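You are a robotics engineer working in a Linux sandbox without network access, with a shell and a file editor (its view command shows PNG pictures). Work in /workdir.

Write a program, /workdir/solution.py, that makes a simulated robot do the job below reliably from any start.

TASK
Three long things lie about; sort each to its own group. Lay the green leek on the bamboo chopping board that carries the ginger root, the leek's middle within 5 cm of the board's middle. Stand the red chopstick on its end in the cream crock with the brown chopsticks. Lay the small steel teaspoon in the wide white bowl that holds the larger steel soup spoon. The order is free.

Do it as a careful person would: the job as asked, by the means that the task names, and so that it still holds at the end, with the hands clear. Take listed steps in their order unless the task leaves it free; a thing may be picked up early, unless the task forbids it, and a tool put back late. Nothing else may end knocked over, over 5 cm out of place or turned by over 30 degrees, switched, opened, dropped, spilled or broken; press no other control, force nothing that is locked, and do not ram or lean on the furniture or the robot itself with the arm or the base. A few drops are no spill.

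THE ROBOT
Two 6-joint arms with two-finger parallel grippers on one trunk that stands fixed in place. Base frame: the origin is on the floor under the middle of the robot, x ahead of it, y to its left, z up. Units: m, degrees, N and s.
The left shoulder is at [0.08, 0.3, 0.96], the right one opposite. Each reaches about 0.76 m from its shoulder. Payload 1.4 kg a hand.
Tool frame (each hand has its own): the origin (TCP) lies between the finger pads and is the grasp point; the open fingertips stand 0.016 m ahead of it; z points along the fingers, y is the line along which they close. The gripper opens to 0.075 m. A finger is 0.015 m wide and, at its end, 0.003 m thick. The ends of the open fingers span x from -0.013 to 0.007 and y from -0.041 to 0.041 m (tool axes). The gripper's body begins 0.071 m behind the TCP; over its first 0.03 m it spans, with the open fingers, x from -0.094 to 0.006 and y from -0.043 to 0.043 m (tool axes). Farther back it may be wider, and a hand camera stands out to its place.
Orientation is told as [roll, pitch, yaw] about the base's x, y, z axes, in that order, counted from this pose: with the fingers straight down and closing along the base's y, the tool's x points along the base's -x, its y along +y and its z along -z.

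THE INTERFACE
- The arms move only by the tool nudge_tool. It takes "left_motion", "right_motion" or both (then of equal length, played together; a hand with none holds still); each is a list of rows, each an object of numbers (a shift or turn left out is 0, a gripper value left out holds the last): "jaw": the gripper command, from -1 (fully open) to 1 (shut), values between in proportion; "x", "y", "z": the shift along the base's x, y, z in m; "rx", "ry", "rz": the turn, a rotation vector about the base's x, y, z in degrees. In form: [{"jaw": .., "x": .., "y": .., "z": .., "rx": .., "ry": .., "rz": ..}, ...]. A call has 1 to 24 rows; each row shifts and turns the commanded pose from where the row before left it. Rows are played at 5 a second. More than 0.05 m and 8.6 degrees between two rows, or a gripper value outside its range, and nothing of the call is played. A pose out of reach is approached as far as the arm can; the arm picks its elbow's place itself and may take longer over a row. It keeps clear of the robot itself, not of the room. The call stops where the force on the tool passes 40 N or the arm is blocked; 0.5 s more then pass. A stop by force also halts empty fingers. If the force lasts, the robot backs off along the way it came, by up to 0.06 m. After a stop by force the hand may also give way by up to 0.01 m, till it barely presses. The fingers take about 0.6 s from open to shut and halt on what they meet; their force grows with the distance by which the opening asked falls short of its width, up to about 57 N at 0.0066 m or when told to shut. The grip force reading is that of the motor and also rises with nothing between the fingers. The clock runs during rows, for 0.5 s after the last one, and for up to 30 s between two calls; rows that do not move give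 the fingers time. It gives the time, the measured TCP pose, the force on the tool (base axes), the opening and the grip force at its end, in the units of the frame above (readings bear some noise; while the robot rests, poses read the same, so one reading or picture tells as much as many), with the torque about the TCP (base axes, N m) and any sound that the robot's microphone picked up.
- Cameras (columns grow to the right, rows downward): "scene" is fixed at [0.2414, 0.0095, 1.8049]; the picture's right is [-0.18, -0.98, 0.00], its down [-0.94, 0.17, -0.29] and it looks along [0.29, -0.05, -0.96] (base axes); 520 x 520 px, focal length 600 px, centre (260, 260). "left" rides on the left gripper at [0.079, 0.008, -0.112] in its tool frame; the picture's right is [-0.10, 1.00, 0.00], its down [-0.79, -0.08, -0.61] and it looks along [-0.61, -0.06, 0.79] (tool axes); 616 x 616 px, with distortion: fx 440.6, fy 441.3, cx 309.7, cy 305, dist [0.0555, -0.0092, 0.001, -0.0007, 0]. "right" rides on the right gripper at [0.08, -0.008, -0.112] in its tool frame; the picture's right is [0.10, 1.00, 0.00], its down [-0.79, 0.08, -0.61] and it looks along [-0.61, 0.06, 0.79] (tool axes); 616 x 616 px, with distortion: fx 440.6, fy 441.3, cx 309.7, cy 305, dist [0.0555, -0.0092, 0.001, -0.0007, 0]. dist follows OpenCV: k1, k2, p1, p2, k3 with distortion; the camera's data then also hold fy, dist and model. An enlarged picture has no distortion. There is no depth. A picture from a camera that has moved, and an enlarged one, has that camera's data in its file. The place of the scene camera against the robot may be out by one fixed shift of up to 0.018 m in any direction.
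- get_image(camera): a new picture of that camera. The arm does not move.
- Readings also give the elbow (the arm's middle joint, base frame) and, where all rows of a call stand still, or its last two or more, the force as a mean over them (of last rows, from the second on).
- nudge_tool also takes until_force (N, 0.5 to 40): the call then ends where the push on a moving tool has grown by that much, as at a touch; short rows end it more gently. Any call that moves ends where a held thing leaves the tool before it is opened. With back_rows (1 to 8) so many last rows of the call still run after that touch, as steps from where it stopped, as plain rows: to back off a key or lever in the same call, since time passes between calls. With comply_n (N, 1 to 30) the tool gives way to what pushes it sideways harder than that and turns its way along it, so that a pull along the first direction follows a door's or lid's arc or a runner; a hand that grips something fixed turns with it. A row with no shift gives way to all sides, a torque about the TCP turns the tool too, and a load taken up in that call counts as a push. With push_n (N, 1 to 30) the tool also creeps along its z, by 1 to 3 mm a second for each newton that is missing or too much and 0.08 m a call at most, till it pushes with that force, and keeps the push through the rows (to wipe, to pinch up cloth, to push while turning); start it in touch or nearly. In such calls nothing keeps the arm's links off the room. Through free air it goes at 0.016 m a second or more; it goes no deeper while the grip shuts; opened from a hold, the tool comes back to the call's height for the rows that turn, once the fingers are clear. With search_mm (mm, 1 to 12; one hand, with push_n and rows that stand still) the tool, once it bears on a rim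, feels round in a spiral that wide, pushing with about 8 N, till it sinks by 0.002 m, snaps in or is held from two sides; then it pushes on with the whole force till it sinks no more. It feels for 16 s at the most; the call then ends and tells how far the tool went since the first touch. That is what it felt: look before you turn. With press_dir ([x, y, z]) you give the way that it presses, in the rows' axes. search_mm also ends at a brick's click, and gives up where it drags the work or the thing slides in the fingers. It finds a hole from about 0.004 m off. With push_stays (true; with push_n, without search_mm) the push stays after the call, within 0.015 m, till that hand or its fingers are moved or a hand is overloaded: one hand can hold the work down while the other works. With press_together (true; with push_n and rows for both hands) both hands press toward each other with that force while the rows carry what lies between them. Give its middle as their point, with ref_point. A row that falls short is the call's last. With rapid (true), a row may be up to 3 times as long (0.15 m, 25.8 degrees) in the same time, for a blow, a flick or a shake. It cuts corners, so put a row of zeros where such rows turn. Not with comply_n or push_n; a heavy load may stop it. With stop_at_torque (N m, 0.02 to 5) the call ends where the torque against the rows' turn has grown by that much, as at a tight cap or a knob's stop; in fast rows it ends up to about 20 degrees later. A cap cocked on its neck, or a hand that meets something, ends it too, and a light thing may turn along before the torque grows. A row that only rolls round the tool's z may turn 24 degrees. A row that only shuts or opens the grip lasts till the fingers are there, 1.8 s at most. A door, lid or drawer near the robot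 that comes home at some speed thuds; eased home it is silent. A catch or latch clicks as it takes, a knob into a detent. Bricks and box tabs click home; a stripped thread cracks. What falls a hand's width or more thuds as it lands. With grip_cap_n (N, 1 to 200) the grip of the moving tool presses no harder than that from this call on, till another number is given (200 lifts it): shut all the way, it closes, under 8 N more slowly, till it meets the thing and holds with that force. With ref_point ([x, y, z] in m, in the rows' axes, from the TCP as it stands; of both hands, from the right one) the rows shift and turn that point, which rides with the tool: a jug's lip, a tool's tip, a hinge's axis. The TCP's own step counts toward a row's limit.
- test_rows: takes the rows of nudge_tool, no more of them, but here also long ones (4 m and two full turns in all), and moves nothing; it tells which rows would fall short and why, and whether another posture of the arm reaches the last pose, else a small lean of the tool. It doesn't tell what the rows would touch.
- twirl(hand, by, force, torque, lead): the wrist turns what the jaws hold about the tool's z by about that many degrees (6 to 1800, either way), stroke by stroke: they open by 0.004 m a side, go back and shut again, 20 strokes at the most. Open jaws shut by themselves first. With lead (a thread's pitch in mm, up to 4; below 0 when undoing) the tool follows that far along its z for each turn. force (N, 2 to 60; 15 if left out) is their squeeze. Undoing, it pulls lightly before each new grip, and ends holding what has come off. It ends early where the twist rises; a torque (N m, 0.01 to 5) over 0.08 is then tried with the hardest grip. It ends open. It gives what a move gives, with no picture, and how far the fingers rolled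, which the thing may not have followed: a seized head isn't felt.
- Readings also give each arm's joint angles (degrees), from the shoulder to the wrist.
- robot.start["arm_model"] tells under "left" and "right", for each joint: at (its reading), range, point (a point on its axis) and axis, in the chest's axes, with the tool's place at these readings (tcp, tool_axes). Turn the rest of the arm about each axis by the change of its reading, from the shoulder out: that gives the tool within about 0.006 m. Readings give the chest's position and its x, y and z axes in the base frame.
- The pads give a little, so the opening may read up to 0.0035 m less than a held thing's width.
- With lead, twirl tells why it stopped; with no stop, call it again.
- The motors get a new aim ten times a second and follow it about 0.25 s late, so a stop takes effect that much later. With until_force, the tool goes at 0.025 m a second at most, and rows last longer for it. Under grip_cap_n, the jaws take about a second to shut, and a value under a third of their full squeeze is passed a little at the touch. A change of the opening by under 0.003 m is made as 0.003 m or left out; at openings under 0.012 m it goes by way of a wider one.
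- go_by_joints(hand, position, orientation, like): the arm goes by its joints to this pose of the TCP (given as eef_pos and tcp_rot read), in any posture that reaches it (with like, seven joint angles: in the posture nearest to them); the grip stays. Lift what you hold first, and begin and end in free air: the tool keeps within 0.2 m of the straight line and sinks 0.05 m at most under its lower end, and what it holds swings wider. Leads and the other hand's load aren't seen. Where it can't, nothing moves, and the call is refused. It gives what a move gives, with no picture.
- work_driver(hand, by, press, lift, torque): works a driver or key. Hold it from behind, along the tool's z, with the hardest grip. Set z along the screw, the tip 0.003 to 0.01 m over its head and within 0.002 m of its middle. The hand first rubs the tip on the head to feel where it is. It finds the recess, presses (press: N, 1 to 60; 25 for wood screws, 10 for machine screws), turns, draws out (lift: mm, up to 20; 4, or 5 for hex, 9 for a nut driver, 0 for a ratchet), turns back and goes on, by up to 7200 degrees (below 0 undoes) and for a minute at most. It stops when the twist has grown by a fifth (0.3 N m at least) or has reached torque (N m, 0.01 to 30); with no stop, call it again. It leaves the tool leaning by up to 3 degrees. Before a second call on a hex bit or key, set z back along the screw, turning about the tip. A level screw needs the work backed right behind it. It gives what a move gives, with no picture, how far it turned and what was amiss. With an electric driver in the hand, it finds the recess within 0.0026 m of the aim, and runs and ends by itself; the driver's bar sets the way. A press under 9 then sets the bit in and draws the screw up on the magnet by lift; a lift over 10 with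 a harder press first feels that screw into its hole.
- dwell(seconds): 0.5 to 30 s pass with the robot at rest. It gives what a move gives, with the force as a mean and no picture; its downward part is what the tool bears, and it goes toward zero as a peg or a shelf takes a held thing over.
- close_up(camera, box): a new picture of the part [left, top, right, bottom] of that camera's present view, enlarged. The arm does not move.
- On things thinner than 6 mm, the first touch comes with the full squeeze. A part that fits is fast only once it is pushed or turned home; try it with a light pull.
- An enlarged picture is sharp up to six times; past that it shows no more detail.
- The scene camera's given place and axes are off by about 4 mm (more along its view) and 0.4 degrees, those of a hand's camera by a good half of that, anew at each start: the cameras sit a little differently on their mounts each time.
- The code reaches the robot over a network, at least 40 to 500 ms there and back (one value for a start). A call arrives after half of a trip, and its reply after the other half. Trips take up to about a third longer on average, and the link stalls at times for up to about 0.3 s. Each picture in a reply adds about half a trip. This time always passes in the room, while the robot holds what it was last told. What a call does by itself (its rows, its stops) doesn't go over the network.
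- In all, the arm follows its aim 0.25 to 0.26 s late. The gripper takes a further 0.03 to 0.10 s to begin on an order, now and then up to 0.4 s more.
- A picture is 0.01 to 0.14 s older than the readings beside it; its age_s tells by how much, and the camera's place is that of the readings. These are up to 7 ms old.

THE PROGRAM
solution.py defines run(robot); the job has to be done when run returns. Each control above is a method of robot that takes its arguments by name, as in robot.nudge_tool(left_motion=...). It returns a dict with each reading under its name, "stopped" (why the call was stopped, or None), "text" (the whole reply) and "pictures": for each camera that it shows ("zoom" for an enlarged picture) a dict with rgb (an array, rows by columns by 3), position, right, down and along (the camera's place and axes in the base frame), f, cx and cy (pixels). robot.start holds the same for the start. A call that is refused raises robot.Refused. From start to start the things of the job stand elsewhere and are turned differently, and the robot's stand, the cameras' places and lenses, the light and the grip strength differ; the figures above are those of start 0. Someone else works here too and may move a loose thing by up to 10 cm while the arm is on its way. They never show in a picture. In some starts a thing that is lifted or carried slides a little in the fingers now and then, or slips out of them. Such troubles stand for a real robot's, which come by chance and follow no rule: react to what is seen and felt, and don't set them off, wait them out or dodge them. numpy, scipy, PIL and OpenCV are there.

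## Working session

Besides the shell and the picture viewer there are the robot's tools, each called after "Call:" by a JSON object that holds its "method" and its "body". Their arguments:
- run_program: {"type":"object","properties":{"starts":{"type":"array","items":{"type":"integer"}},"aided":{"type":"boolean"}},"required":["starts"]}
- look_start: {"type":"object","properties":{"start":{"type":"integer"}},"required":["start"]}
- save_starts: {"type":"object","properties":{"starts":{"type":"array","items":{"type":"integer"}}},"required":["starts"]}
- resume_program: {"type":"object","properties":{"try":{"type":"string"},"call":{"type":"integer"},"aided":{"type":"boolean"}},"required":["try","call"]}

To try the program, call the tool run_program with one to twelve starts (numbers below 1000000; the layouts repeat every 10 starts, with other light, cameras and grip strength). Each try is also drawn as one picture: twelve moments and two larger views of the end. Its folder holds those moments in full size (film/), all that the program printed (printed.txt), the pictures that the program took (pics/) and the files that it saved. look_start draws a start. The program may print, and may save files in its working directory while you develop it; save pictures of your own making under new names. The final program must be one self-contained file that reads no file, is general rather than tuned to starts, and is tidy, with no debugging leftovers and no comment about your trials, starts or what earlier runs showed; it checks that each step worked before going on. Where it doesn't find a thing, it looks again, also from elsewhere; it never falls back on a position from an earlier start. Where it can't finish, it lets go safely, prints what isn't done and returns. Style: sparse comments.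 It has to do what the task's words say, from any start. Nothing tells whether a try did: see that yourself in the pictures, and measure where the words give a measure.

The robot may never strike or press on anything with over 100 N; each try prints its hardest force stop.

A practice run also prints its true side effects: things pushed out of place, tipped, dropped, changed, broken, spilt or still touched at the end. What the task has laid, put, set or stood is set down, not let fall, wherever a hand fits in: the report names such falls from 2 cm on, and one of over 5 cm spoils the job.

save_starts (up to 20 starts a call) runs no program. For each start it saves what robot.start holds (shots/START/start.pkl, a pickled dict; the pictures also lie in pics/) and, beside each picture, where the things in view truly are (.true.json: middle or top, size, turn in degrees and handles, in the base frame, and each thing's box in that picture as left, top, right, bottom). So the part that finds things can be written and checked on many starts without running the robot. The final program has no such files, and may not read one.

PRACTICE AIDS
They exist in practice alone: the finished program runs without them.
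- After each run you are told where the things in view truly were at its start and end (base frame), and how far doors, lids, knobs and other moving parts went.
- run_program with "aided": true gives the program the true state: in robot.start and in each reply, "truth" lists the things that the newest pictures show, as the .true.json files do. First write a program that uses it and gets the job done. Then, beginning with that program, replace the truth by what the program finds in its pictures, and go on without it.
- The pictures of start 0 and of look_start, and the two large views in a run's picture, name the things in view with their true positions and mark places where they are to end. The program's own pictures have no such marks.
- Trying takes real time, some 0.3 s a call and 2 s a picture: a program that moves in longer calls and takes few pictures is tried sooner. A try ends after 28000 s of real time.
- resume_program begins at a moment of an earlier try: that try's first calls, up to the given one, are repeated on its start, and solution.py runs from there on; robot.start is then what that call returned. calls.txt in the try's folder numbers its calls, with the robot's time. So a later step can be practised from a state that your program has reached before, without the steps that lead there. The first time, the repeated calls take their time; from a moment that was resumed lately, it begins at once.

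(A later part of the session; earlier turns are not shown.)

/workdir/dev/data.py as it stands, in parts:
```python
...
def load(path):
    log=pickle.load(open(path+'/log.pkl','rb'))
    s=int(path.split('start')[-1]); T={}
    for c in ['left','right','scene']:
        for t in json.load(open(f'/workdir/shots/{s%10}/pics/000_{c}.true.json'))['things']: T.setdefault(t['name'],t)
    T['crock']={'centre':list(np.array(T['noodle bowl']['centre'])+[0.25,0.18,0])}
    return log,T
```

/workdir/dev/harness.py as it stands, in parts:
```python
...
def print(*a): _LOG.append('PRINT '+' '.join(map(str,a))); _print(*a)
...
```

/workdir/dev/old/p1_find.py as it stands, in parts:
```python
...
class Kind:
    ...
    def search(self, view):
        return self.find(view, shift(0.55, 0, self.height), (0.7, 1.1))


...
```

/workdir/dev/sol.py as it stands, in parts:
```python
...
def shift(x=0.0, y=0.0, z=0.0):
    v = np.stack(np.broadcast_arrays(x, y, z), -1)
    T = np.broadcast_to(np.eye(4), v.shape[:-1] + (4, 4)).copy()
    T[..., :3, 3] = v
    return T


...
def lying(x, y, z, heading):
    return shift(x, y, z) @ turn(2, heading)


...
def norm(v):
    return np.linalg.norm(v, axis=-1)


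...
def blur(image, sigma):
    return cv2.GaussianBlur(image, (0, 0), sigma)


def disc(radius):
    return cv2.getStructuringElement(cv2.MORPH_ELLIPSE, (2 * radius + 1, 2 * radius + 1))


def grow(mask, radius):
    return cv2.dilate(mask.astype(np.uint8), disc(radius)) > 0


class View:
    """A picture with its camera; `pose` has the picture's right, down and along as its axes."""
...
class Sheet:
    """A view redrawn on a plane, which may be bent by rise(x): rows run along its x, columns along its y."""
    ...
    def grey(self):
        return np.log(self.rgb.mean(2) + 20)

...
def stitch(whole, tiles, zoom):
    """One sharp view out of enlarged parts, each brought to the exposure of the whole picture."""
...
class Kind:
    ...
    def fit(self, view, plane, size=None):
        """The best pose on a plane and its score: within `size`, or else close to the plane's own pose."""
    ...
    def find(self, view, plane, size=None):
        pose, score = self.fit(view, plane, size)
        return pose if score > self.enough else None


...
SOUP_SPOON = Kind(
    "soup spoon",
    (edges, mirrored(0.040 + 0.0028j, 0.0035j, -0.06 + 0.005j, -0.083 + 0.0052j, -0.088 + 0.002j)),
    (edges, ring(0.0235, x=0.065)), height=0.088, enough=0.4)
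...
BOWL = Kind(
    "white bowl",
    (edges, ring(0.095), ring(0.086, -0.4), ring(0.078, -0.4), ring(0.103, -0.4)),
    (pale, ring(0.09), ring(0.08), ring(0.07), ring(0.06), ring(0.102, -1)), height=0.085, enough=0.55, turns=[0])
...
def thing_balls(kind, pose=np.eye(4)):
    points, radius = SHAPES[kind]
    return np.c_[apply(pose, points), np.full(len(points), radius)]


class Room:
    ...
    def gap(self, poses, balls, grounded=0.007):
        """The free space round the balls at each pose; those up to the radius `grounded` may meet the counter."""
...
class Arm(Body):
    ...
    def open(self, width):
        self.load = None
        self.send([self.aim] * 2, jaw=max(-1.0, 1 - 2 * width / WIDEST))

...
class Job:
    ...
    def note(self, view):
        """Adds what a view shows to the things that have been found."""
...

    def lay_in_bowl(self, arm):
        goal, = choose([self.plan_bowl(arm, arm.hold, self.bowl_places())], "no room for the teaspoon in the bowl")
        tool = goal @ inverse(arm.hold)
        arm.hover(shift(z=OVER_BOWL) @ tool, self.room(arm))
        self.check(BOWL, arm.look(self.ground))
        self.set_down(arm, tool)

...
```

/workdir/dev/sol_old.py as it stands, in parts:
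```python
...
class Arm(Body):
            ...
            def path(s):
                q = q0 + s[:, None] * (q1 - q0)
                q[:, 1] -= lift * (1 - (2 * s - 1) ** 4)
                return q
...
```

Call:
{"method": "run_program", "body": {"starts": [1100,2211,3322,4433,5544,6655,7766,8877,9988,10099], "aided": false}}

```text
start 1100: the program ran to its end; ended at 1048 s after 344 calls; force stops 0; side effects: none; picture: runs/022_start1100/film.png
truly, at the start (base frame, m): leek middle [0.611, 0.136, 0.829], turned -90.0 degrees; bamboo chopping board middle [0.504, 0.195, 0.809], turned -90.0 degrees; bamboo chopstick middle [0.545, -0.01, 0.803], turned 0.0 degrees; teaspoon middle [0.475, -0.069, 0.807], turned -155.0 degrees; noodle bowl middle [0.47, -0.22, 0.842], turned -90.0 degrees; ginger root middle [0.42, 0.32, 0.829], turned -90.0 degrees; soup spoon middle [0.446, -0.223, 0.889], turned -91.0 degrees; small rice bowl middle [0.677, 0.251, 0.828], turned -110.0 degrees; piece of raw pork middle [0.681, 0.252, 0.824]; top drawer middle [0.568, -0.272, 0.678], slid to 0.0 (shut 0.0, open 0.475); lettuce leaf middle [0.58, 0.533, 0.714], turned 138.0 degrees; tomato middle [0.656, -0.363, 0.826]; lettuce leaf middle [0.591, 0.542, 0.684], turned -43.0 degrees; kitchen scale tare button middle [0.678, -0.286, 0.819], slid to -0.0 (shut 0.0, open 0.002); lettuce leaf middle [0.614, 0.567, 0.714], turned -43.0 degrees; lettuce leaf middle [0.615, 0.566, 0.698], turned -133.0 degrees
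truly, at the end (base frame, m): leek middle [0.501, 0.193, 0.829], turned -92.0 degrees; bamboo chopping board middle [0.504, 0.195, 0.809], turned -90.0 degrees; bamboo chopstick middle [0.681, -0.05, 0.928], turned -162.0 degrees; crock top [0.72, -0.04, 0.81], turned -90.0 degrees; teaspoon middle [0.48, -0.193, 0.848], turned -102.0 degrees; noodle bowl middle [0.47, -0.22, 0.842], turned -90.0 degrees; ginger root middle [0.42, 0.32, 0.829], turned -90.0 degrees; soup spoon middle [0.446, -0.223, 0.889], turned -91.0 degrees; garlic bulb middle [0.635, -0.535, 0.826], turned -70.0 degrees
truly, parts that move: top drawer slides from 0 (shut) to 475 (open) mm: 0 at the start, 0 to 0 on the way, 0 at the end; kitchen scale tare button slides from 0 (shut) to 2 (open) mm: -0 at the start, -0 to -0 on the way, -0 at the end; salt jar lid turns from 0 (shut) to 85 (open) degrees: -0 at the start, -0 to -0 on the way, -0 at the end; second drawer slides from 0 (shut) to 475 (open) mm: 0 at the start, 0 to 0 on the way, 0 at the end
no way to take the teaspoon
cannot find the teaspoon
no way to take the teaspoon
cannot find the teaspoon
no way to take the teaspoon
cannot find the teaspoon
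no way to take the teaspoon
Not done: the teaspoon is not in the bowl

start 2211: the program ran to its end; ended at 357 s after 156 calls; force stops 0; side effects: none; picture: runs/022_start2211/film.png
truly, at the start (base frame, m): leek middle [0.561, 0.186, 0.829], turned -90.0 degrees; bamboo chopping board middle [0.454, 0.245, 0.809], turned -90.0 degrees; bamboo chopstick middle [0.495, 0.04, 0.803], turned 0.0 degrees; teaspoon middle [0.398, -0.006, 0.807], turned 8.0 degrees; noodle bowl middle [0.42, -0.17, 0.842], turned -90.0 degrees; ginger root middle [0.37, 0.37, 0.829], turned -90.0 degrees; soup spoon middle [0.396, -0.173, 0.889], turned -91.0 degrees; small rice bowl middle [0.627, 0.301, 0.828], turned -110.0 degrees; piece of raw pork middle [0.631, 0.302, 0.824]; tomato middle [0.606, -0.313, 0.826]; top drawer middle [0.518, -0.222, 0.678], slid to 0.0 (shut 0.0, open 0.475); tomato middle [0.602, -0.412, 0.826]; kitchen scale tare button middle [0.628, -0.236, 0.819], slid to -0.0 (shut 0.0, open 0.002); garlic bulb middle [0.585, -0.485, 0.826], turned -70.0 degrees; lettuce leaf middle [0.53, 0.583, 0.714], turned 138.0 degrees; large soup bowl middle [0.759, 0.226, 0.855], turned 60.0 degrees
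truly, at the end (base frame, m): leek middle [0.456, 0.244, 0.829], turned -90.0 degrees; bamboo chopping board middle [0.454, 0.245, 0.809], turned -90.0 degrees; bamboo chopstick middle [0.634, 0.025, 0.927], turned 155.0 degrees; teaspoon middle [0.425, -0.141, 0.847], turned -86.0 degrees; noodle bowl middle [0.42, -0.17, 0.842], turned -90.0 degrees; ginger root middle [0.37, 0.37, 0.829], turned -90.0 degrees; soup spoon middle [0.396, -0.173, 0.889], turned -91.0 degrees; garlic bulb middle [0.585, -0.485, 0.826], turned -70.0 degrees; tomato middle [0.602, -0.412, 0.826]
truly, parts that move: top drawer slides from 0 (shut) to 475 (open) mm: 0 at the start, 0 to 0 on the way, 0 at the end; kitchen scale tare button slides from 0 (shut) to 2 (open) mm: -0 at the start, -0 to -0 on the way, -0 at the end; oil jug lid turns from 0 (shut) to 85 (open) degrees: -0 at the start, -0 to -0 on the way, -0 at the end

start 3322: the program ran to its end; ended at 366 s after 155 calls; force stops 0; side effects: none; picture: runs/022_start3322/film.png
truly, at the start (base frame, m): leek middle [0.611, 0.136, 0.829], turned -90.0 degrees; bamboo chopping board middle [0.504, 0.195, 0.809], turned -90.0 degrees; bamboo chopstick middle [0.545, -0.01, 0.803], turned 0.0 degrees; crock top [0.72, -0.04, 0.81], turned -90.0 degrees; teaspoon middle [0.466, -0.074, 0.807], turned 15.0 degrees; noodle bowl middle [0.47, -0.22, 0.842], turned -90.0 degrees; ginger root middle [0.42, 0.32, 0.829], turned -90.0 degrees; soup spoon middle [0.446, -0.223, 0.889], turned -91.0 degrees; small rice bowl middle [0.677, 0.251, 0.828], turned -110.0 degrees; piece of raw pork middle [0.681, 0.252, 0.824]; top drawer middle [0.568, -0.272, 0.678], slid to 0.0 (shut 0.0, open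 0.475); lettuce leaf middle [0.58, 0.533, 0.714], turned 138.0 degrees; tomato middle [0.656, -0.363, 0.826]; lettuce leaf middle [0.591, 0.542, 0.684], turned -43.0 degrees; kitchen scale tare button middle [0.678, -0.286, 0.819], slid to -0.0 (shut 0.0, open 0.002); lettuce leaf middle [0.614, 0.567, 0.714], turned -43.0 degrees
truly, at the end (base frame, m): leek middle [0.507, 0.193, 0.829], turned -92.0 degrees; bamboo chopping board middle [0.504, 0.195, 0.809], turned -90.0 degrees; bamboo chopstick middle [0.685, -0.058, 0.928], turned -150.0 degrees; crock top [0.72, -0.04, 0.81], turned -90.0 degrees; teaspoon middle [0.494, -0.215, 0.864], turned 101.0 degrees; noodle bowl middle [0.47, -0.22, 0.842], turned -90.0 degrees; ginger root middle [0.42, 0.32, 0.829], turned -90.0 degrees; soup spoon middle [0.446, -0.223, 0.889], turned -91.0 degrees
truly, parts that move: top drawer slides from 0 (shut) to 475 (open) mm: 0 at the start, 0 to 0 on the way, 0 at the end; kitchen scale tare button slides from 0 (shut) to 2 (open) mm: -0 at the start, -0 to -0 on the way, -0 at the end

start 4433: the program ran to its end; ended at 362 s after 163 calls; force stops 0; side effects: none; picture: runs/022_start4433/film.png
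truly, at the start (base frame, m): leek middle [0.611, 0.186, 0.829], turned -90.0 degrees; bamboo chopping board middle [0.504, 0.245, 0.809], turned -90.0 degrees; bamboo chopstick middle [0.545, 0.04, 0.803], turned 0.0 degrees; crock top [0.72, 0.01, 0.81], turned -90.0 degrees; teaspoon middle [0.431, -0.021, 0.807], turned 23.0 degrees; noodle bowl middle [0.47, -0.17, 0.842], turned -90.0 degrees; ginger root middle [0.42, 0.37, 0.829], turned -90.0 degrees; scrap of leek skin middle [0.34, 0.223, 0.801], turned -85.0 degrees; soup spoon middle [0.446, -0.173, 0.889], turned -91.0 degrees; small rice bowl middle [0.677, 0.301, 0.828], turned -110.0 degrees; piece of raw pork middle [0.681, 0.302, 0.824]; top drawer middle [0.568, -0.222, 0.678], slid to 0.0 (shut 0.0, open 0.475); tomato middle [0.656, -0.313, 0.826]; tomato middle [0.652, -0.412, 0.826]; lettuce leaf middle [0.58, 0.583, 0.714], turned 138.0 degrees; kitchen scale tare button middle [0.678, -0.236, 0.819], slid to -0.0 (shut 0.0, open 0.002)
truly, at the end (base frame, m): leek middle [0.506, 0.246, 0.829], turned -90.0 degrees; bamboo chopping board middle [0.504, 0.246, 0.809], turned -90.0 degrees; bamboo chopstick middle [0.682, 0.022, 0.928], turned 159.0 degrees; teaspoon middle [0.494, -0.168, 0.861], turned 111.0 degrees; noodle bowl middle [0.47, -0.17, 0.842], turned -90.0 degrees; ginger root middle [0.42, 0.37, 0.829], turned -90.0 degrees; soup spoon middle [0.446, -0.173, 0.889], turned -91.0 degrees
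truly, parts that move: top drawer slides from 0 (shut) to 475 (open) mm: 0 at the start, 0 to 0 on the way, 0 at the end; kitchen scale tare button slides from 0 (shut) to 2 (open) mm: -0 at the start, -0 to -0 on the way, -0 at the end; second drawer slides from 0 (shut) to 475 (open) mm: 0 at the start, 0 to 0 on the way, 0 at the end; oil jug lid turns from 0 (shut) to 85 (open) degrees: -0 at the start, -0 to -0 on the way, -0 at the end

start 5544: the program ran to its end; ended at 372 s after 156 calls; force stops 0; side effects: none; picture: runs/022_start5544/film.png
truly, at the start (base frame, m): leek middle [0.524, 0.078, 0.829], turned -91.0 degrees; bamboo chopping board middle [0.418, 0.139, 0.809], turned -91.0 degrees; bamboo chopstick middle [0.495, -0.06, 0.803], turned 0.0 degrees; crock top [0.67, -0.09, 0.81], turned -90.0 degrees; teaspoon middle [0.354, -0.123, 0.807], turned 12.0 degrees; noodle bowl middle [0.42, -0.27, 0.842], turned -90.0 degrees; ginger root middle [0.337, 0.265, 0.829], turned -91.0 degrees; soup spoon middle [0.396, -0.273, 0.889], turned -91.0 degrees; small rice bowl middle [0.627, 0.201, 0.828], turned -110.0 degrees; piece of raw pork middle [0.631, 0.202, 0.824]; lettuce leaf middle [0.53, 0.483, 0.714], turned 138.0 degrees; top drawer middle [0.518, -0.322, 0.678], slid to 0.0 (shut 0.0, open 0.475); lettuce leaf middle [0.541, 0.492, 0.684], turned -43.0 degrees; lettuce leaf middle [0.564, 0.517, 0.714], turned -43.0 degrees; lettuce leaf middle [0.604, 0.48, 0.698], turned 47.0 degrees; yellow draining basket middle [0.565, 0.517, 0.689], turned -43.0 degrees
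truly, at the end (base frame, m): leek middle [0.424, 0.138, 0.829], turned -92.0 degrees; bamboo chopping board middle [0.418, 0.139, 0.809], turned -91.0 degrees; bamboo chopstick middle [0.632, -0.101, 0.927], turned -166.0 degrees; crock top [0.67, -0.09, 0.81], turned -90.0 degrees; teaspoon middle [0.436, -0.274, 0.859], turned 92.0 degrees; noodle bowl middle [0.42, -0.27, 0.842], turned -90.0 degrees; soup spoon middle [0.396, -0.273, 0.889], turned -91.0 degrees; ginger root middle [0.337, 0.265, 0.829], turned -91.0 degrees; garlic bulb middle [0.585, -0.585, 0.826], turned -70.0 degrees; tomato middle [0.602, -0.512, 0.826]; tomato middle [0.606, -0.413, 0.826]
truly, parts that move: top drawer slides from 0 (shut) to 475 (open) mm: 0 at the start, 0 to 0 on the way, 0 at the end; kitchen scale tare button slides from 0 (shut) to 2 (open) mm: -0 at the start, -0 to -0 on the way, -0 at the end

start 6655: the program ran to its end; ended at 378 s after 155 calls; force stops 0; side effects: none; picture: runs/022_start6655/film.png
truly, at the start (base frame, m): leek middle [0.561, 0.136, 0.829], turned -90.0 degrees; bamboo chopping board middle [0.454, 0.195, 0.809], turned -90.0 degrees; bamboo chopstick middle [0.495, -0.01, 0.803], turned 0.0 degrees; teaspoon middle [0.402, -0.081, 0.807], turned -176.0 degrees; noodle bowl middle [0.42, -0.22, 0.842], turned -90.0 degrees; ginger root middle [0.37, 0.32, 0.829], turned -90.0 degrees; soup spoon middle [0.396, -0.223, 0.889], turned -91.0 degrees; small rice bowl middle [0.627, 0.251, 0.828], turned -110.0 degrees; piece of raw pork middle [0.631, 0.252, 0.824]; top drawer middle [0.518, -0.272, 0.678], slid to 0.0 (shut 0.0, open 0.475); tomato middle [0.606, -0.363, 0.826]; lettuce leaf middle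 [0.53, 0.533, 0.714], turned 138.0 degrees; kitchen scale tare button middle [0.628, -0.286, 0.819], slid to -0.0 (shut 0.0, open 0.002); lettuce leaf middle [0.541, 0.542, 0.684], turned -43.0 degrees; lettuce leaf middle [0.564, 0.567, 0.714], turned -43.0 degrees; lettuce leaf middle [0.604, 0.53, 0.698], turned 47.0 degrees
truly, at the end (base frame, m): leek middle [0.456, 0.19, 0.829], turned -92.0 degrees; bamboo chopping board middle [0.454, 0.195, 0.809], turned -90.0 degrees; bamboo chopstick middle [0.635, -0.057, 0.928], turned -157.0 degrees; teaspoon middle [0.438, -0.234, 0.857], turned 98.0 degrees; noodle bowl middle [0.42, -0.22, 0.842], turned -90.0 degrees; ginger root middle [0.37, 0.32, 0.829], turned -90.0 degrees; soup spoon middle [0.396, -0.223, 0.889], turned -91.0 degrees; garlic bulb middle [0.585, -0.535, 0.826], turned -70.0 degrees; lettuce leaf middle [0.53, 0.533, 0.714], turned 138.0 degrees; tomato middle [0.602, -0.462, 0.826]; lettuce leaf middle [0.564, 0.567, 0.714], turned -43.0 degrees; lettuce leaf middle [0.541, 0.542, 0.684], turned -43.0 degrees
truly, parts that move: top drawer slides from 0 (shut) to 475 (open) mm: 0 at the start, 0 to 0 on the way, 0 at the end; kitchen scale tare button slides from 0 (shut) to 2 (open) mm: -0 at the start, -0 to -0 on the way, -0 at the end

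start 7766: the program ran to its end; ended at 347 s after 153 calls; force stops 0; side effects: none; picture: runs/022_start7766/film.png
truly, at the start (base frame, m): leek middle [0.561, 0.136, 0.829], turned -90.0 degrees; bamboo chopping board middle [0.454, 0.195, 0.809], turned -90.0 degrees; bamboo chopstick middle [0.495, -0.01, 0.803], turned 0.0 degrees; teaspoon middle [0.36, -0.056, 0.807], turned -10.0 degrees; noodle bowl middle [0.42, -0.22, 0.842], turned -90.0 degrees; ginger root middle [0.37, 0.32, 0.829], turned -90.0 degrees; soup spoon middle [0.396, -0.223, 0.889], turned -91.0 degrees; small rice bowl middle [0.627, 0.251, 0.828], turned -110.0 degrees; piece of raw pork middle [0.631, 0.252, 0.824]; top drawer middle [0.518, -0.272, 0.678], slid to 0.0 (shut 0.0, open 0.475); tomato middle [0.606, -0.363, 0.826]; lettuce leaf middle [0.53, 0.533, 0.714], turned 138.0 degrees; kitchen scale tare button middle [0.628, -0.286, 0.819], slid to -0.0 (shut 0.0, open 0.002); tomato middle [0.602, -0.462, 0.826]; lettuce leaf middle [0.541, 0.542, 0.684], turned -43.0 degrees; lettuce leaf middle [0.564, 0.567, 0.714], turned -43.0 degrees
truly, at the end (base frame, m): leek middle [0.457, 0.191, 0.829], turned -91.0 degrees; bamboo chopping board middle [0.454, 0.195, 0.809], turned -90.0 degrees; bamboo chopstick middle [0.633, -0.054, 0.928], turned -156.0 degrees; teaspoon middle [0.426, -0.192, 0.848], turned -90.0 degrees; noodle bowl middle [0.42, -0.22, 0.842], turned -90.0 degrees; ginger root middle [0.37, 0.32, 0.829], turned -90.0 degrees; soup spoon middle [0.396, -0.223, 0.889], turned -91.0 degrees; garlic bulb middle [0.585, -0.535, 0.826], turned -70.0 degrees; lettuce leaf middle [0.53, 0.533, 0.714], turned 138.0 degrees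; tomato middle [0.602, -0.462, 0.826]
truly, parts that move: top drawer slides from 0 (shut) to 475 (open) mm: 0 at the start, 0 to 0 on the way, 0 at the end; kitchen scale tare button slides from 0 (shut) to 2 (open) mm: -0 at the start, -0 to -0 on the way, -0 at the end; second drawer slides from 0 (shut) to 475 (open) mm: 0 at the start, 0 to 0 on the way, 0 at the end

start 8877: the program ran to its end; ended at 478 s after 179 calls; force stops 0; side effects: none; picture: runs/022_start8877/film.png
truly, at the start (base frame, m): leek middle [0.561, 0.086, 0.829], turned -90.0 degrees; bamboo chopping board middle [0.454, 0.145, 0.809], turned -90.0 degrees; bamboo chopstick middle [0.495, -0.06, 0.803], turned 0.0 degrees; crock top [0.67, -0.09, 0.81], turned -90.0 degrees; teaspoon middle [0.401, -0.146, 0.807], turned 180.0 degrees; noodle bowl middle [0.42, -0.27, 0.842], turned -90.0 degrees; ginger root middle [0.37, 0.27, 0.829], turned -90.0 degrees; soup spoon middle [0.396, -0.273, 0.889], turned -91.0 degrees; small rice bowl middle [0.627, 0.201, 0.828], turned -110.0 degrees; piece of raw pork middle [0.631, 0.202, 0.824]; lettuce leaf middle [0.53, 0.483, 0.714], turned 138.0 degrees; top drawer middle [0.518, -0.322, 0.678], slid to 0.0 (shut 0.0, open 0.475); lettuce leaf middle [0.541, 0.492, 0.684], turned -43.0 degrees; lettuce leaf middle [0.564, 0.517, 0.714], turned -43.0 degrees; lettuce leaf middle [0.604, 0.48, 0.698], turned 47.0 degrees; yellow draining basket middle [0.565, 0.517, 0.689], turned -43.0 degrees
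truly, at the end (base frame, m): leek middle [0.454, 0.145, 0.829], turned -90.0 degrees; bamboo chopping board middle [0.454, 0.146, 0.809], turned -90.0 degrees; crock top [0.67, -0.09, 0.81], turned -90.0 degrees; teaspoon middle [0.424, -0.242, 0.847], turned -88.0 degrees; noodle bowl middle [0.42, -0.27, 0.842], turned -90.0 degrees; soup spoon middle [0.396, -0.273, 0.889], turned -91.0 degrees; ginger root middle [0.37, 0.27, 0.829], turned -90.0 degrees; garlic bulb middle [0.585, -0.585, 0.826], turned -70.0 degrees; tomato middle [0.602, -0.512, 0.826]; lettuce leaf middle [0.53, 0.483, 0.714], turned 138.0 degrees; lettuce leaf middle [0.525, 0.553, 0.698], turned 47.0 degrees; tomato middle [0.606, -0.413, 0.826]; lettuce leaf middle [0.564, 0.517, 0.714], turned -43.0 degrees
truly, parts that move: top drawer slides from 0 (shut) to 475 (open) mm: 0 at the start, 0 to 0 on the way, 0 at the end; kitchen scale tare button slides from 0 (shut) to 2 (open) mm: -0 at the start, -0 to -0 on the way, -0 at the end
the teaspoon slipped out of the fingers

start 9988: the program ran to its end; ended at 365 s after 151 calls; force stops 0; side effects: none; picture: runs/022_start9988/film.png
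truly, at the start (base frame, m): leek middle [0.561, 0.186, 0.829], turned -90.0 degrees; bamboo chopping board middle [0.454, 0.245, 0.809], turned -90.0 degrees; bamboo chopstick middle [0.495, 0.04, 0.803], turned 0.0 degrees; crock top [0.67, 0.01, 0.81], turned -90.0 degrees; teaspoon middle [0.342, -0.027, 0.807], turned 163.0 degrees; noodle bowl middle [0.42, -0.17, 0.842], turned -90.0 degrees; ginger root middle [0.37, 0.37, 0.829], turned -90.0 degrees; soup spoon middle [0.396, -0.173, 0.889], turned -91.0 degrees; small rice bowl middle [0.627, 0.301, 0.828], turned -110.0 degrees; piece of raw pork middle [0.631, 0.302, 0.824]; tomato middle [0.606, -0.313, 0.826]; top drawer middle [0.518, -0.222, 0.678], slid to 0.0 (shut 0.0, open 0.475); tomato middle [0.602, -0.412, 0.826]; kitchen scale tare button middle [0.628, -0.236, 0.819], slid to -0.0 (shut 0.0, open 0.002); lettuce leaf middle [0.53, 0.583, 0.714], turned 138.0 degrees; large soup bowl middle [0.759, 0.226, 0.855], turned 60.0 degrees
truly, at the end (base frame, m): leek middle [0.456, 0.244, 0.829], turned -91.0 degrees; bamboo chopping board middle [0.454, 0.245, 0.809], turned -90.0 degrees; bamboo chopstick middle [0.633, 0.023, 0.927], turned 155.0 degrees; teaspoon middle [0.439, -0.171, 0.861], turned 89.0 degrees; noodle bowl middle [0.42, -0.17, 0.842], turned -90.0 degrees; ginger root middle [0.37, 0.37, 0.829], turned -90.0 degrees; soup spoon middle [0.396, -0.173, 0.889], turned -91.0 degrees; lettuce leaf middle [0.53, 0.583, 0.714], turned 138.0 degrees; garlic bulb middle [0.585, -0.485, 0.826], turned -70.0 degrees
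truly, parts that move: top drawer slides from 0 (shut) to 475 (open) mm: 0 at the start, 0 to 0 on the way, 0 at the end; kitchen scale tare button slides from 0 (shut) to 2 (open) mm: -0 at the start, -0 to -0 on the way, -0 at the end; second drawer slides from 0 (shut) to 475 (open) mm: 0 at the start, 0 to 0 on the way, 0 at the end; oil jug lid turns from 0 (shut) to 85 (open) degrees: -0 at the start, -0 to -0 on the way, -0 at the end

start 10099: the program ran to its end; ended at 395 s after 162 calls; force stops 0; side effects: none; picture: runs/022_start10099/film.png
truly, at the start (base frame, m): leek middle [0.611, 0.136, 0.829], turned -90.0 degrees; bamboo chopping board middle [0.504, 0.195, 0.809], turned -90.0 degrees; bamboo chopstick middle [0.545, -0.01, 0.803], turned 0.0 degrees; teaspoon middle [0.476, -0.082, 0.807], turned -6.0 degrees; noodle bowl middle [0.47, -0.22, 0.842], turned -90.0 degrees; ginger root middle [0.42, 0.32, 0.829], turned -90.0 degrees; soup spoon middle [0.446, -0.223, 0.889], turned -91.0 degrees; scrap of leek skin middle [0.34, 0.173, 0.801], turned -85.0 degrees; small rice bowl middle [0.677, 0.251, 0.828], turned -110.0 degrees; piece of raw pork middle [0.681, 0.252, 0.824]; top drawer middle [0.568, -0.272, 0.678], slid to 0.0 (shut 0.0, open 0.475); lettuce leaf middle [0.58, 0.533, 0.714], turned 138.0 degrees; tomato middle [0.656, -0.363, 0.826]; lettuce leaf middle [0.591, 0.542, 0.684], turned -43.0 degrees; kitchen scale tare button middle [0.678, -0.286, 0.819], slid to -0.0 (shut 0.0, open 0.002); lettuce leaf middle [0.614, 0.567, 0.714], turned -43.0 degrees
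truly, at the end (base frame, m): leek middle [0.506, 0.191, 0.829], turned -92.0 degrees; bamboo chopping board middle [0.504, 0.195, 0.809], turned -90.0 degrees; bamboo chopstick middle [0.685, -0.057, 0.927], turned -150.0 degrees; teaspoon middle [0.493, -0.227, 0.857], turned 116.0 degrees; noodle bowl middle [0.47, -0.22, 0.842], turned -90.0 degrees; ginger root middle [0.42, 0.32, 0.829], turned -90.0 degrees; soup spoon middle [0.446, -0.223, 0.889], turned -91.0 degrees
truly, parts that move: top drawer slides from 0 (shut) to 475 (open) mm: 0 at the start, 0 to 0 on the way, 0 at the end; kitchen scale tare button slides from 0 (shut) to 2 (open) mm: -0 at the start, -0 to -0 on the way, -0 at the end
```

```bash
cd /workdir/dev; cat > tpics.py <<'E'
# rebuilds the surveys of a try from its pictures
import json,glob,sys,numpy as np,cv2
from sol import *
def pic(p):
    d=json.load(open(p)); d['rgb']=cv2.imread(p[:-5]+'.png')[...,::-1]; return d
def surveys(run):
    fs=sorted(f for f in glob.glob('../runs/%s/pics/*.json'%run) if 'true' not in f)
    for i,f in enumerate(fs):
        if f.endswith('scene.json') and i+9<len(fs) and all(g.endswith('zoom.json') for g in fs[i+1:i+10]):
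            yield f,stitch(pic(f),[pic(g) for g in fs[i+1:i+10]],3)
def bare():
    j=Job.__new__(Job); j.arms=[]; j.at={}; j.in_bowl=False; return j
def count(j,view):
    sheet = Sheet(view, j.at[BOWL], (0.2, 0.2))
    hat=cv2.morphologyEx(blur(sheet.grey(), 0.7), cv2.MORPH_BLACKHAT, disc(5))
    soup = Room([thing_balls(SOUP_SPOON, j.at[SOUP_SPOON])] if SOUP_SPOON in j.at else [])
    apart = soup.gap(shift(*np.moveaxis(sheet.points, -1, 0)), np.zeros((1, 4))) > 0.008
    inside = norm(sheet.points - j.at[BOWL][:3, 3]) < 0.087
    return ((hat>0.2)&apart&inside).sum(),sheet,hat,apart&inside
if __name__=='__main__':
    out=[]
    for n,(f,v) in enumerate(surveys(sys.argv[1])):
        if n>=int(sys.argv[2]): break
        j=bare(); j.note(v)
        c,sh,hat,m=count(j,v)
        print(f[-15:],c,j.in_bowl,{getattr(k,'name',k)[:8]:np.round(p[:2,3]*1e3).astype(int).tolist() for k,p in j.at.items()})
        im=np.clip(sh.rgb,0,255).astype(np.uint8); im2=im.copy(); im2[~m]//=2; im2[(hat>0.2)&m]=(255,0,0)
        out.append(cv2.resize(np.vstack([im,im2]),None,fx=2,fy=2))
    cv2.imwrite('/tmp/g.png',np.hstack(out)[...,::-1])
E
ls ../runs/022_start1100/pics | head -8; cat ../runs/022_start1100/pics/010_zoom.json | head -c 600; python tpics.py 022_start1100 4
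```

```text
000_left.json
000_left.png
000_right.json
000_right.png
000_scene.json
000_scene.png
006_scene.json
006_scene.png
{"position": [0.1965, 0.0897, 1.7875], "right": [-0.5279, -0.8493, 0.0], "down": [-0.8026, 0.4989, -0.3268], "along": [0.2776, -0.1725, -0.9451], "f": 1713.6, "cx": 781.5, "cy": 261.5, "age_s": 0.045}/006_scene.json 0 False {'white bo': [468, -229], 'crock': [720, -47], 'leek': [608, 132], 'brown ch': [720, -47], 'chopping': [499, 191], 'small bo': [677, 248], 'red chop': [542, -17], 'ginger r': [419, 308], 'soup spo': [444, -235], 'teaspoon': [473, -75]}
/057_scene.json 61 False {'white bo': [468, -229], 'crock': [720, -47], 'leek': [608, 132], 'brown ch': [720, -47], 'chopping': [499, 191], 'small bo': [677, 248], 'red chop': [542, -17], 'ginger r': [419, 308], 'soup spo': [444, -235], 'teaspoon': [843, 78]}
/067_scene.json 61 False {'white bo': [468, -229], 'crock': [720, -47], 'leek': [608, 132], 'brown ch': [720, -47], 'chopping': [499, 191], 'small bo': [677, 248], 'red chop': [542, -17], 'ginger r': [419, 308], 'soup spo': [444, -235], 'teaspoon': [843, 78]}
/127_scene.json 62 False {'white bo': [468, -229], 'crock': [720, -47], 'leek': [608, 132], 'brown ch': [720, -47], 'chopping': [499, 191], 'small bo': [677, 248], 'red chop': [542, -17], 'ginger r': [419, 308], 'soup spo': [444, -235], 'teaspoon': [843, 78]}
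```

View /tmp/g.png

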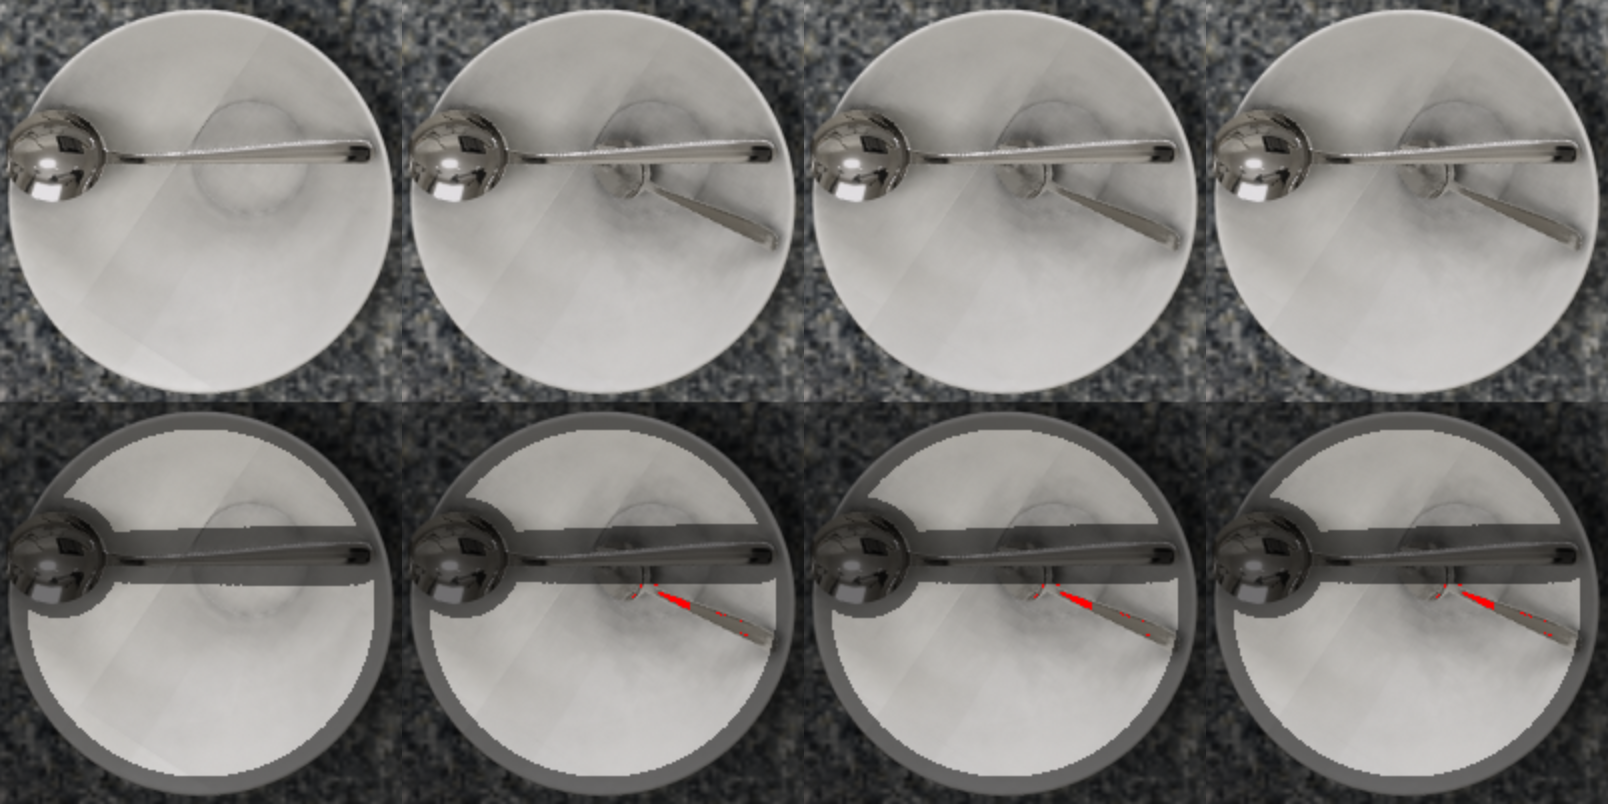

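```bash
cd /workdir/dev; ls ../runs | wc -l; cat > tinb.py <<'E'
from tpics import *
import os,pickle,multiprocessing as mp
def one(run):
    fs=sorted(f for f in glob.glob('../runs/%s/pics/*.json'%run) if 'true' not in f)
    idx=[i for i,f in enumerate(fs) if f.endswith('scene.json') and i+9<len(fs) and all(g.endswith('zoom.json') for g in fs[i+1:i+10])]
    res=[]
    for tag,i in (('first',idx[0]),('last',idx[-1])) if len(idx)>1 else ():
        v=stitch(pic(fs[i]),[pic(g) for g in fs[i+1:i+10]],3)
        B=BOWL.find(v,lying(0.45,-0.22,BOWL.height,0),(0.4,0.4))
        if B is None: res.append((run,tag,None,None,None,0)); continue
        S,sc=SOUP_SPOON.fit(v,lying(*B[:2,3],SOUP_SPOON.height,0),(0.2,0.2))
        sh=Sheet(v,B,(0.2,0.2))
        res.append((run,tag,B,S,sh,sc))
    return res
if __name__=='__main__':
    runs=sorted(r for r in os.listdir('../runs') if r[:3].isdigit())
    with mp.Pool(2) as p: R=[x for r in p.map(one,runs) for x in r]
    pickle.dump(R,open('inb.pkl','wb')); print(len(R),[r[:2] for r in R if r[2] is None],np.sort([r[5] for r in R])[:6])
E
time timeout 560 python tinb.py
```

```text
100
162 [] [0.49095776 0.53106878 0.57576405 0.59257196 0.60397496 0.60828274]
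real	2m21.014s
user	4m18.952s
sys	0m9.796s
```

```bash
cd /workdir/dev; cat > tinb2.py <<'E'
from tpics import *
import pickle
R=pickle.load(open('inb.pkl','rb'))
D=[]
for run,tag,B,S,sh,sc in R:
    gap=Room([thing_balls(SOUP_SPOON,S)]).gap(shift(*np.moveaxis(sh.points,-1,0)),np.zeros((1,4)))
    D.append((run,tag,gap,norm(sh.points-B[:3,3]),sh))
def hat(sh,r): return cv2.morphologyEx(blur(sh.grey(),0.7),cv2.MORPH_BLACKHAT,disc(r))
base=np.array([((hat(sh,5)>0.1)&(g>0.008)&(d<0.087)).sum() for _,_,g,d,sh in D])
first=np.array([x[1]=='first' for x in D])
print('last with little:',[(x[0],b) for x,b,f in zip(D,base,first) if not f and b<200])
full=~first&(base>60)
for r in (5,8,12):
  H=[hat(x[4],r) for x in D]
  for th in (0.08,0.11,0.15,0.2):
    for gp in (0.004,0.008):
        c=np.array([((h>th)&(x[2]>gp)&(x[3]<0.087)).sum() for h,x in zip(H,D)])
        print(r,th,gp,'empty max',np.sort(c[first])[-3:],'full min',np.sort(c[full])[:4],'median',np.median(c[full]))
E
python tinb2.py
```

```text
last with little: [('010_start19', np.int64(9)), ('015_start40', np.int64(110)), ('015_start47', np.int64(2)), ('016_start40', np.int64(105)), ('016_start47', np.int64(3)), ('017_start41', np.int64(93)), ('017_start43', np.int64(97)), ('017_start46', np.int64(13))]
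5 0.08 0.004 empty max [415 491 603] full min [327 338 372 425] median 1254.0
5 0.08 0.008 empty max [274 298 409] full min [170 246 246 252] median 1098.0
5 0.11 0.004 empty max [241 263 277] full min [ 84  99 166 245] median 1001.0
5 0.11 0.008 empty max [ 77  78 170] full min [47 51 64 76] median 895.0
5 0.15 0.004 empty max [131 134 139] full min [ 13  14  58 148] median 793.0
5 0.15 0.008 empty max [17 24 24] full min [ 0  0  1 31] median 713.0
5 0.2 0.004 empty max [75 81 96] full min [ 3  3 33 72] median 623.0
5 0.2 0.008 empty max [3 3 7] full min [0 0 0 3] median 561.0
8 0.08 0.004 empty max [1071 1232 1335] full min [ 799  913  932 1074] median 1901.0
8 0.08 0.008 empty max [742 898 993] full min [508 565 581 781] median 1635.0
8 0.11 0.004 empty max [558 768 847] full min [489 493 545 552] median 1449.0
8 0.11 0.008 empty max [298 491 602] full min [286 289 289 303] median 1277.0
8 0.15 0.004 empty max [362 362 400] full min [161 166 325 357] median 1093.0
8 0.15 0.008 empty max [158 168 214] full min [ 72  76 132 152] median 982.0
8 0.2 0.004 empty max [250 251 283] full min [ 46  47 166 247] median 860.0
8 0.2 0.008 empty max [ 95  96 105] full min [ 2  3 40 93] median 777.0
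12 0.08 0.004 empty max [2224 2329 2539] full min [1573 1924 1950 2013] median 3009.0
12 0.08 0.008 empty max [1784 1808 1994] full min [1208 1279 1420 1444] median 2412.0
12 0.11 0.004 empty max [1457 1476 1783] full min [ 961 1152 1201 1338] median 2278.0
12 0.11 0.008 empty max [1028 1133 1364] full min [ 643  671  715 1039] median 1895.0
12 0.15 0.004 empty max [ 736  830 1039] full min [569 573 609 681] median 1674.0
12 0.15 0.008 empty max [460 555 702] full min [312 313 349 393] median 1421.0
12 0.2 0.004 empty max [413 413 449] full min [212 231 378 417] median 1217.0
12 0.2 0.008 empty max [182 206 209] full min [ 71  84 170 187] median 1073.0
```

```bash
cd /workdir/dev; cat >> tinb2.py <<'E'
print()
full=np.array([x[1]=='last' and x[0][:3] not in('015','016','017') and x[0]!='010_start19' for x in D])
def hat2(sh,r,s): return cv2.morphologyEx(blur(sh.grey(),s),cv2.MORPH_BLACKHAT,disc(r))
for r,s in ((4,0.7),(5,0.7),(5,1.2),(6,1.2)):
  H=[hat2(x[4],r,s) for x in D]
  for th in (0.09,0.11,0.13,0.15,0.17):
    for gp in (0.008,):
        c=np.array([((h>th)&(x[2]>gp)&(x[3]<0.087)).sum() for h,x in zip(H,D)])
        print(r,s,th,gp,'empty max',np.sort(c[~full])[-3:],'full min',np.sort(c[full])[:5],'median',np.median(c[full]))
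H=[hat2(x[4],5,0.7) for x in D]; c=np.array([((h>0.14)&(x[2]>0.008)&(x[3]<0.087)).sum() for h,x in zip(H,D)])
ks=[k for k in np.argsort(c) if full[k]][:4]+[k for k in np.argsort(-c) if not full[k]][:3]
out=[]
for k in ks:
    x=D[k]; print(x[:2],c[k]); im=np.clip(x[4].rgb,0,255).astype(np.uint8); im2=im.copy(); m=(x[2]>0.008)&(x[3]<0.087); im2[~m]//=2; im2[(H[k]>0.14)&m]=(255,0,0)
    out.append(np.vstack([im,im2]))
cv2.imwrite('/tmp/g.png',np.hstack(out)[...,::-1])
E
python tinb2.py | sed -n '/^$/,$p'
```

```text
4 0.7 0.09 0.008 empty max [103 112 230] full min [351 525 549 552 614] median 847.0
4 0.7 0.11 0.008 empty max [32 47 84] full min [280 436 475 486 497] median 731.0
4 0.7 0.13 0.008 empty max [ 6  9 15] full min [214 325 345 408 448] median 663.0
4 0.7 0.15 0.008 empty max [1 2 7] full min [147 243 278 336 405] median 611.0
4 0.7 0.17 0.008 empty max [0 0 4] full min [ 85 202 208 281 314] median 566.0
5 0.7 0.09 0.008 empty max [188 202 336] full min [437 628 638 703 709] median 1031.0
5 0.7 0.11 0.008 empty max [ 77  78 170] full min [370 539 556 579 594] median 900.0
5 0.7 0.13 0.008 empty max [53 56 57] full min [318 434 453 516 518] median 799.0
5 0.7 0.15 0.008 empty max [24 24 31] full min [263 355 380 429 463] median 727.0
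5 0.7 0.17 0.008 empty max [ 7  7 11] full min [173 283 305 372 418] median 654.0
5 1.2 0.09 0.008 empty max [ 88  88 175] full min [347 483 533 555 557] median 919.0
5 1.2 0.11 0.008 empty max [56 57 58] full min [282 385 416 430 493] median 803.0
5 1.2 0.13 0.008 empty max [25 26 29] full min [231 309 339 340 414] median 704.0
5 1.2 0.15 0.008 empty max [ 6  8 16] full min [180 238 256 262 355] median 614.0
5 1.2 0.17 0.008 empty max [ 1  1 10] full min [ 84 167 193 206 292] median 556.0
6 1.2 0.09 0.008 empty max [167 199 338] full min [457 609 665 695 696] median 1083.0
6 1.2 0.11 0.008 empty max [102 112 116] full min [364 529 534 547 552] median 951.0
6 1.2 0.13 0.008 empty max [76 76 77] full min [304 413 416 425 498] median 832.0
6 1.2 0.15 0.008 empty max [49 49 50] full min [250 332 338 342 413] median 731.0
6 1.2 0.17 0.008 empty max [21 23 25] full min [186 248 261 277 357] median 645.0
('022_start1100', 'last') 293
('019_start29', 'last') 390
('022_start2211', 'last') 421
('021_start65', 'last') 472
('017_start43', 'first') 45
('017_start43', 'last') 44
('014_start43', 'first') 44
```

View /tmp/g.png

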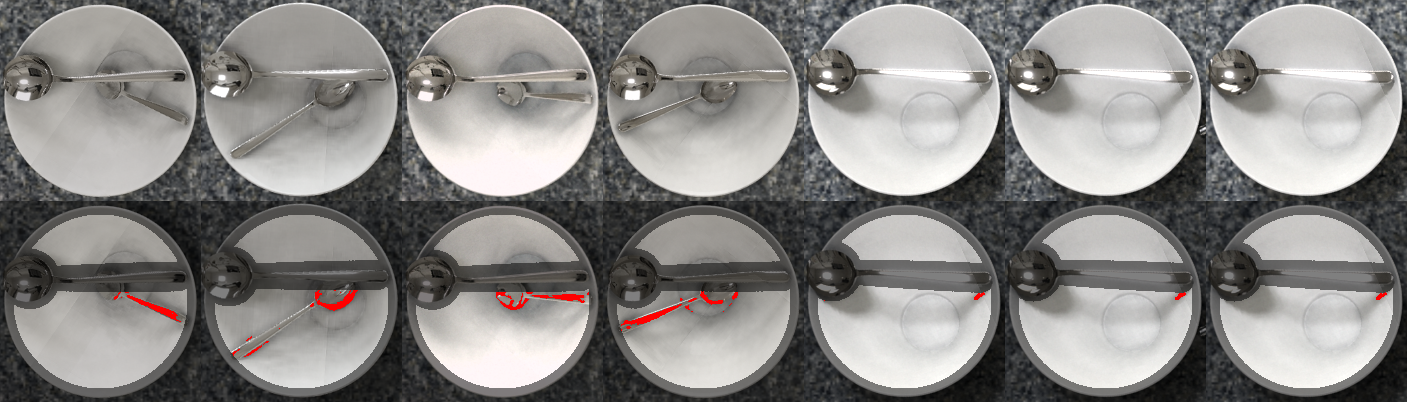

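```bash
cd /workdir/dev; cat > tinb3.py <<'E'
from tpics import *
import pickle,os,re
def mk(d):
    v=View.__new__(View); v.rgb=d['rgb'].astype(np.float32); v.pose=d['pose']; v.K=d['K']; v.dist=d['dist']; v.open=d['open']; return v
def cnt(v,B,S):
    sh=Sheet(v,B,(0.2,0.2))
    steel=cv2.morphologyEx(blur(sh.grey(),0.7),cv2.MORPH_BLACKHAT,disc(4))>0.13
    m=(Room([thing_balls(SOUP_SPOON,S)]).gap(shift(*np.moveaxis(sh.points,-1,0)),np.zeros((1,4)))>0.008)&(norm(sh.points-B[:3,3])<0.087)&~grow(~sh.seen,4)
    im=np.clip(sh.rgb,0,255).astype(np.uint8); im2=im.copy(); im2[~m]//=3; im2[steel&m]=(255,0,0)
    return (steel&m).sum(),m.sum(),np.vstack([im,im2])
R=[]
for run in sorted(os.listdir('../runs')):
    p='../runs/%s/views.pkl'%run
    if run[:3] not in('011','012','013','018','019','020','021') or not os.path.exists(p): continue
    V=pickle.load(open(p,'rb')); log=open('../runs/%s/log.txt'%run).read()
    sc=[x for x in V if x[1]=='scene']
    if not sc or 'soup spoon' not in sc[0][3] or 'lay_in_bowl' not in log: continue
    at=sc[0][3]; n=int(re.search(r'#(\d+)',log[log.rindex('lay_in_bowl'):]).group(1))
    for x in V:
        if x[1] in('left','right') and not x[4]:
            c,m,im=cnt(mk(x[2]),at['white bowl'],at['soup spoon'])
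            if m>1500: R.append((x[0]>n,c,m,run,x[0],x[2]['pose'][2,3],im))
E_=sorted([r for r in R if not r[0]],key=lambda r:-r[1]); F=sorted([r for r in R if r[0]],key=lambda r:-r[2])
print(len(E_),[(r[1],r[2],r[3],r[4],round(r[5],2)) for r in E_[:12]],np.percentile([r[1] for r in E_],[50,90,97]))
print(len(F),[(int(r[1]),int(r[2])) for r in F[:25]])
cv2.imwrite('/tmp/g.png',np.hstack([r[-1] for r in E_[:5]+F[:3]])[...,::-1])
E
python tinb3.py | sed 's/np.int64//g;s/np.float64//g'
```

```text
182 [((772), (12942), '019_start33', 64, (0.91)), ((504), (17209), '019_start33', 61, (0.97)), ((468), (14307), '020_start28', 76, (1.01)), ((395), (11446), '018_start55', 121, (0.9)), ((392), (10758), '013_start38', 105, (0.96)), ((365), (14124), '019_start28', 118, (1.01)), ((304), (16526), '021_start64', 21, (1.1)), ((262), (14422), '013_start30', 79, (1.01)), ((249), (13975), '021_start63', 21, (1.1)), ((246), (17038), '013_start32', 21, (1.09)), ((158), (16104), '019_start34', 21, (1.1)), ((154), (15425), '018_start57', 21, (1.11))] [  0.    92.5  338.77]
95 [(352, 16216), (528, 16142), (427, 16126), (338, 16071), (865, 15924), (422, 15912), (374, 15885), (890, 15870), (856, 15860), (49, 15826), (1198, 15803), (1284, 15768), (853, 15740), (1249, 15707), (859, 13711), (948, 13711), (938, 13710), (911, 13710), (1222, 13707), (336, 13420), (293, 13420), (314, 13419), (298, 13419), (237, 13416), (0, 13237)]
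```

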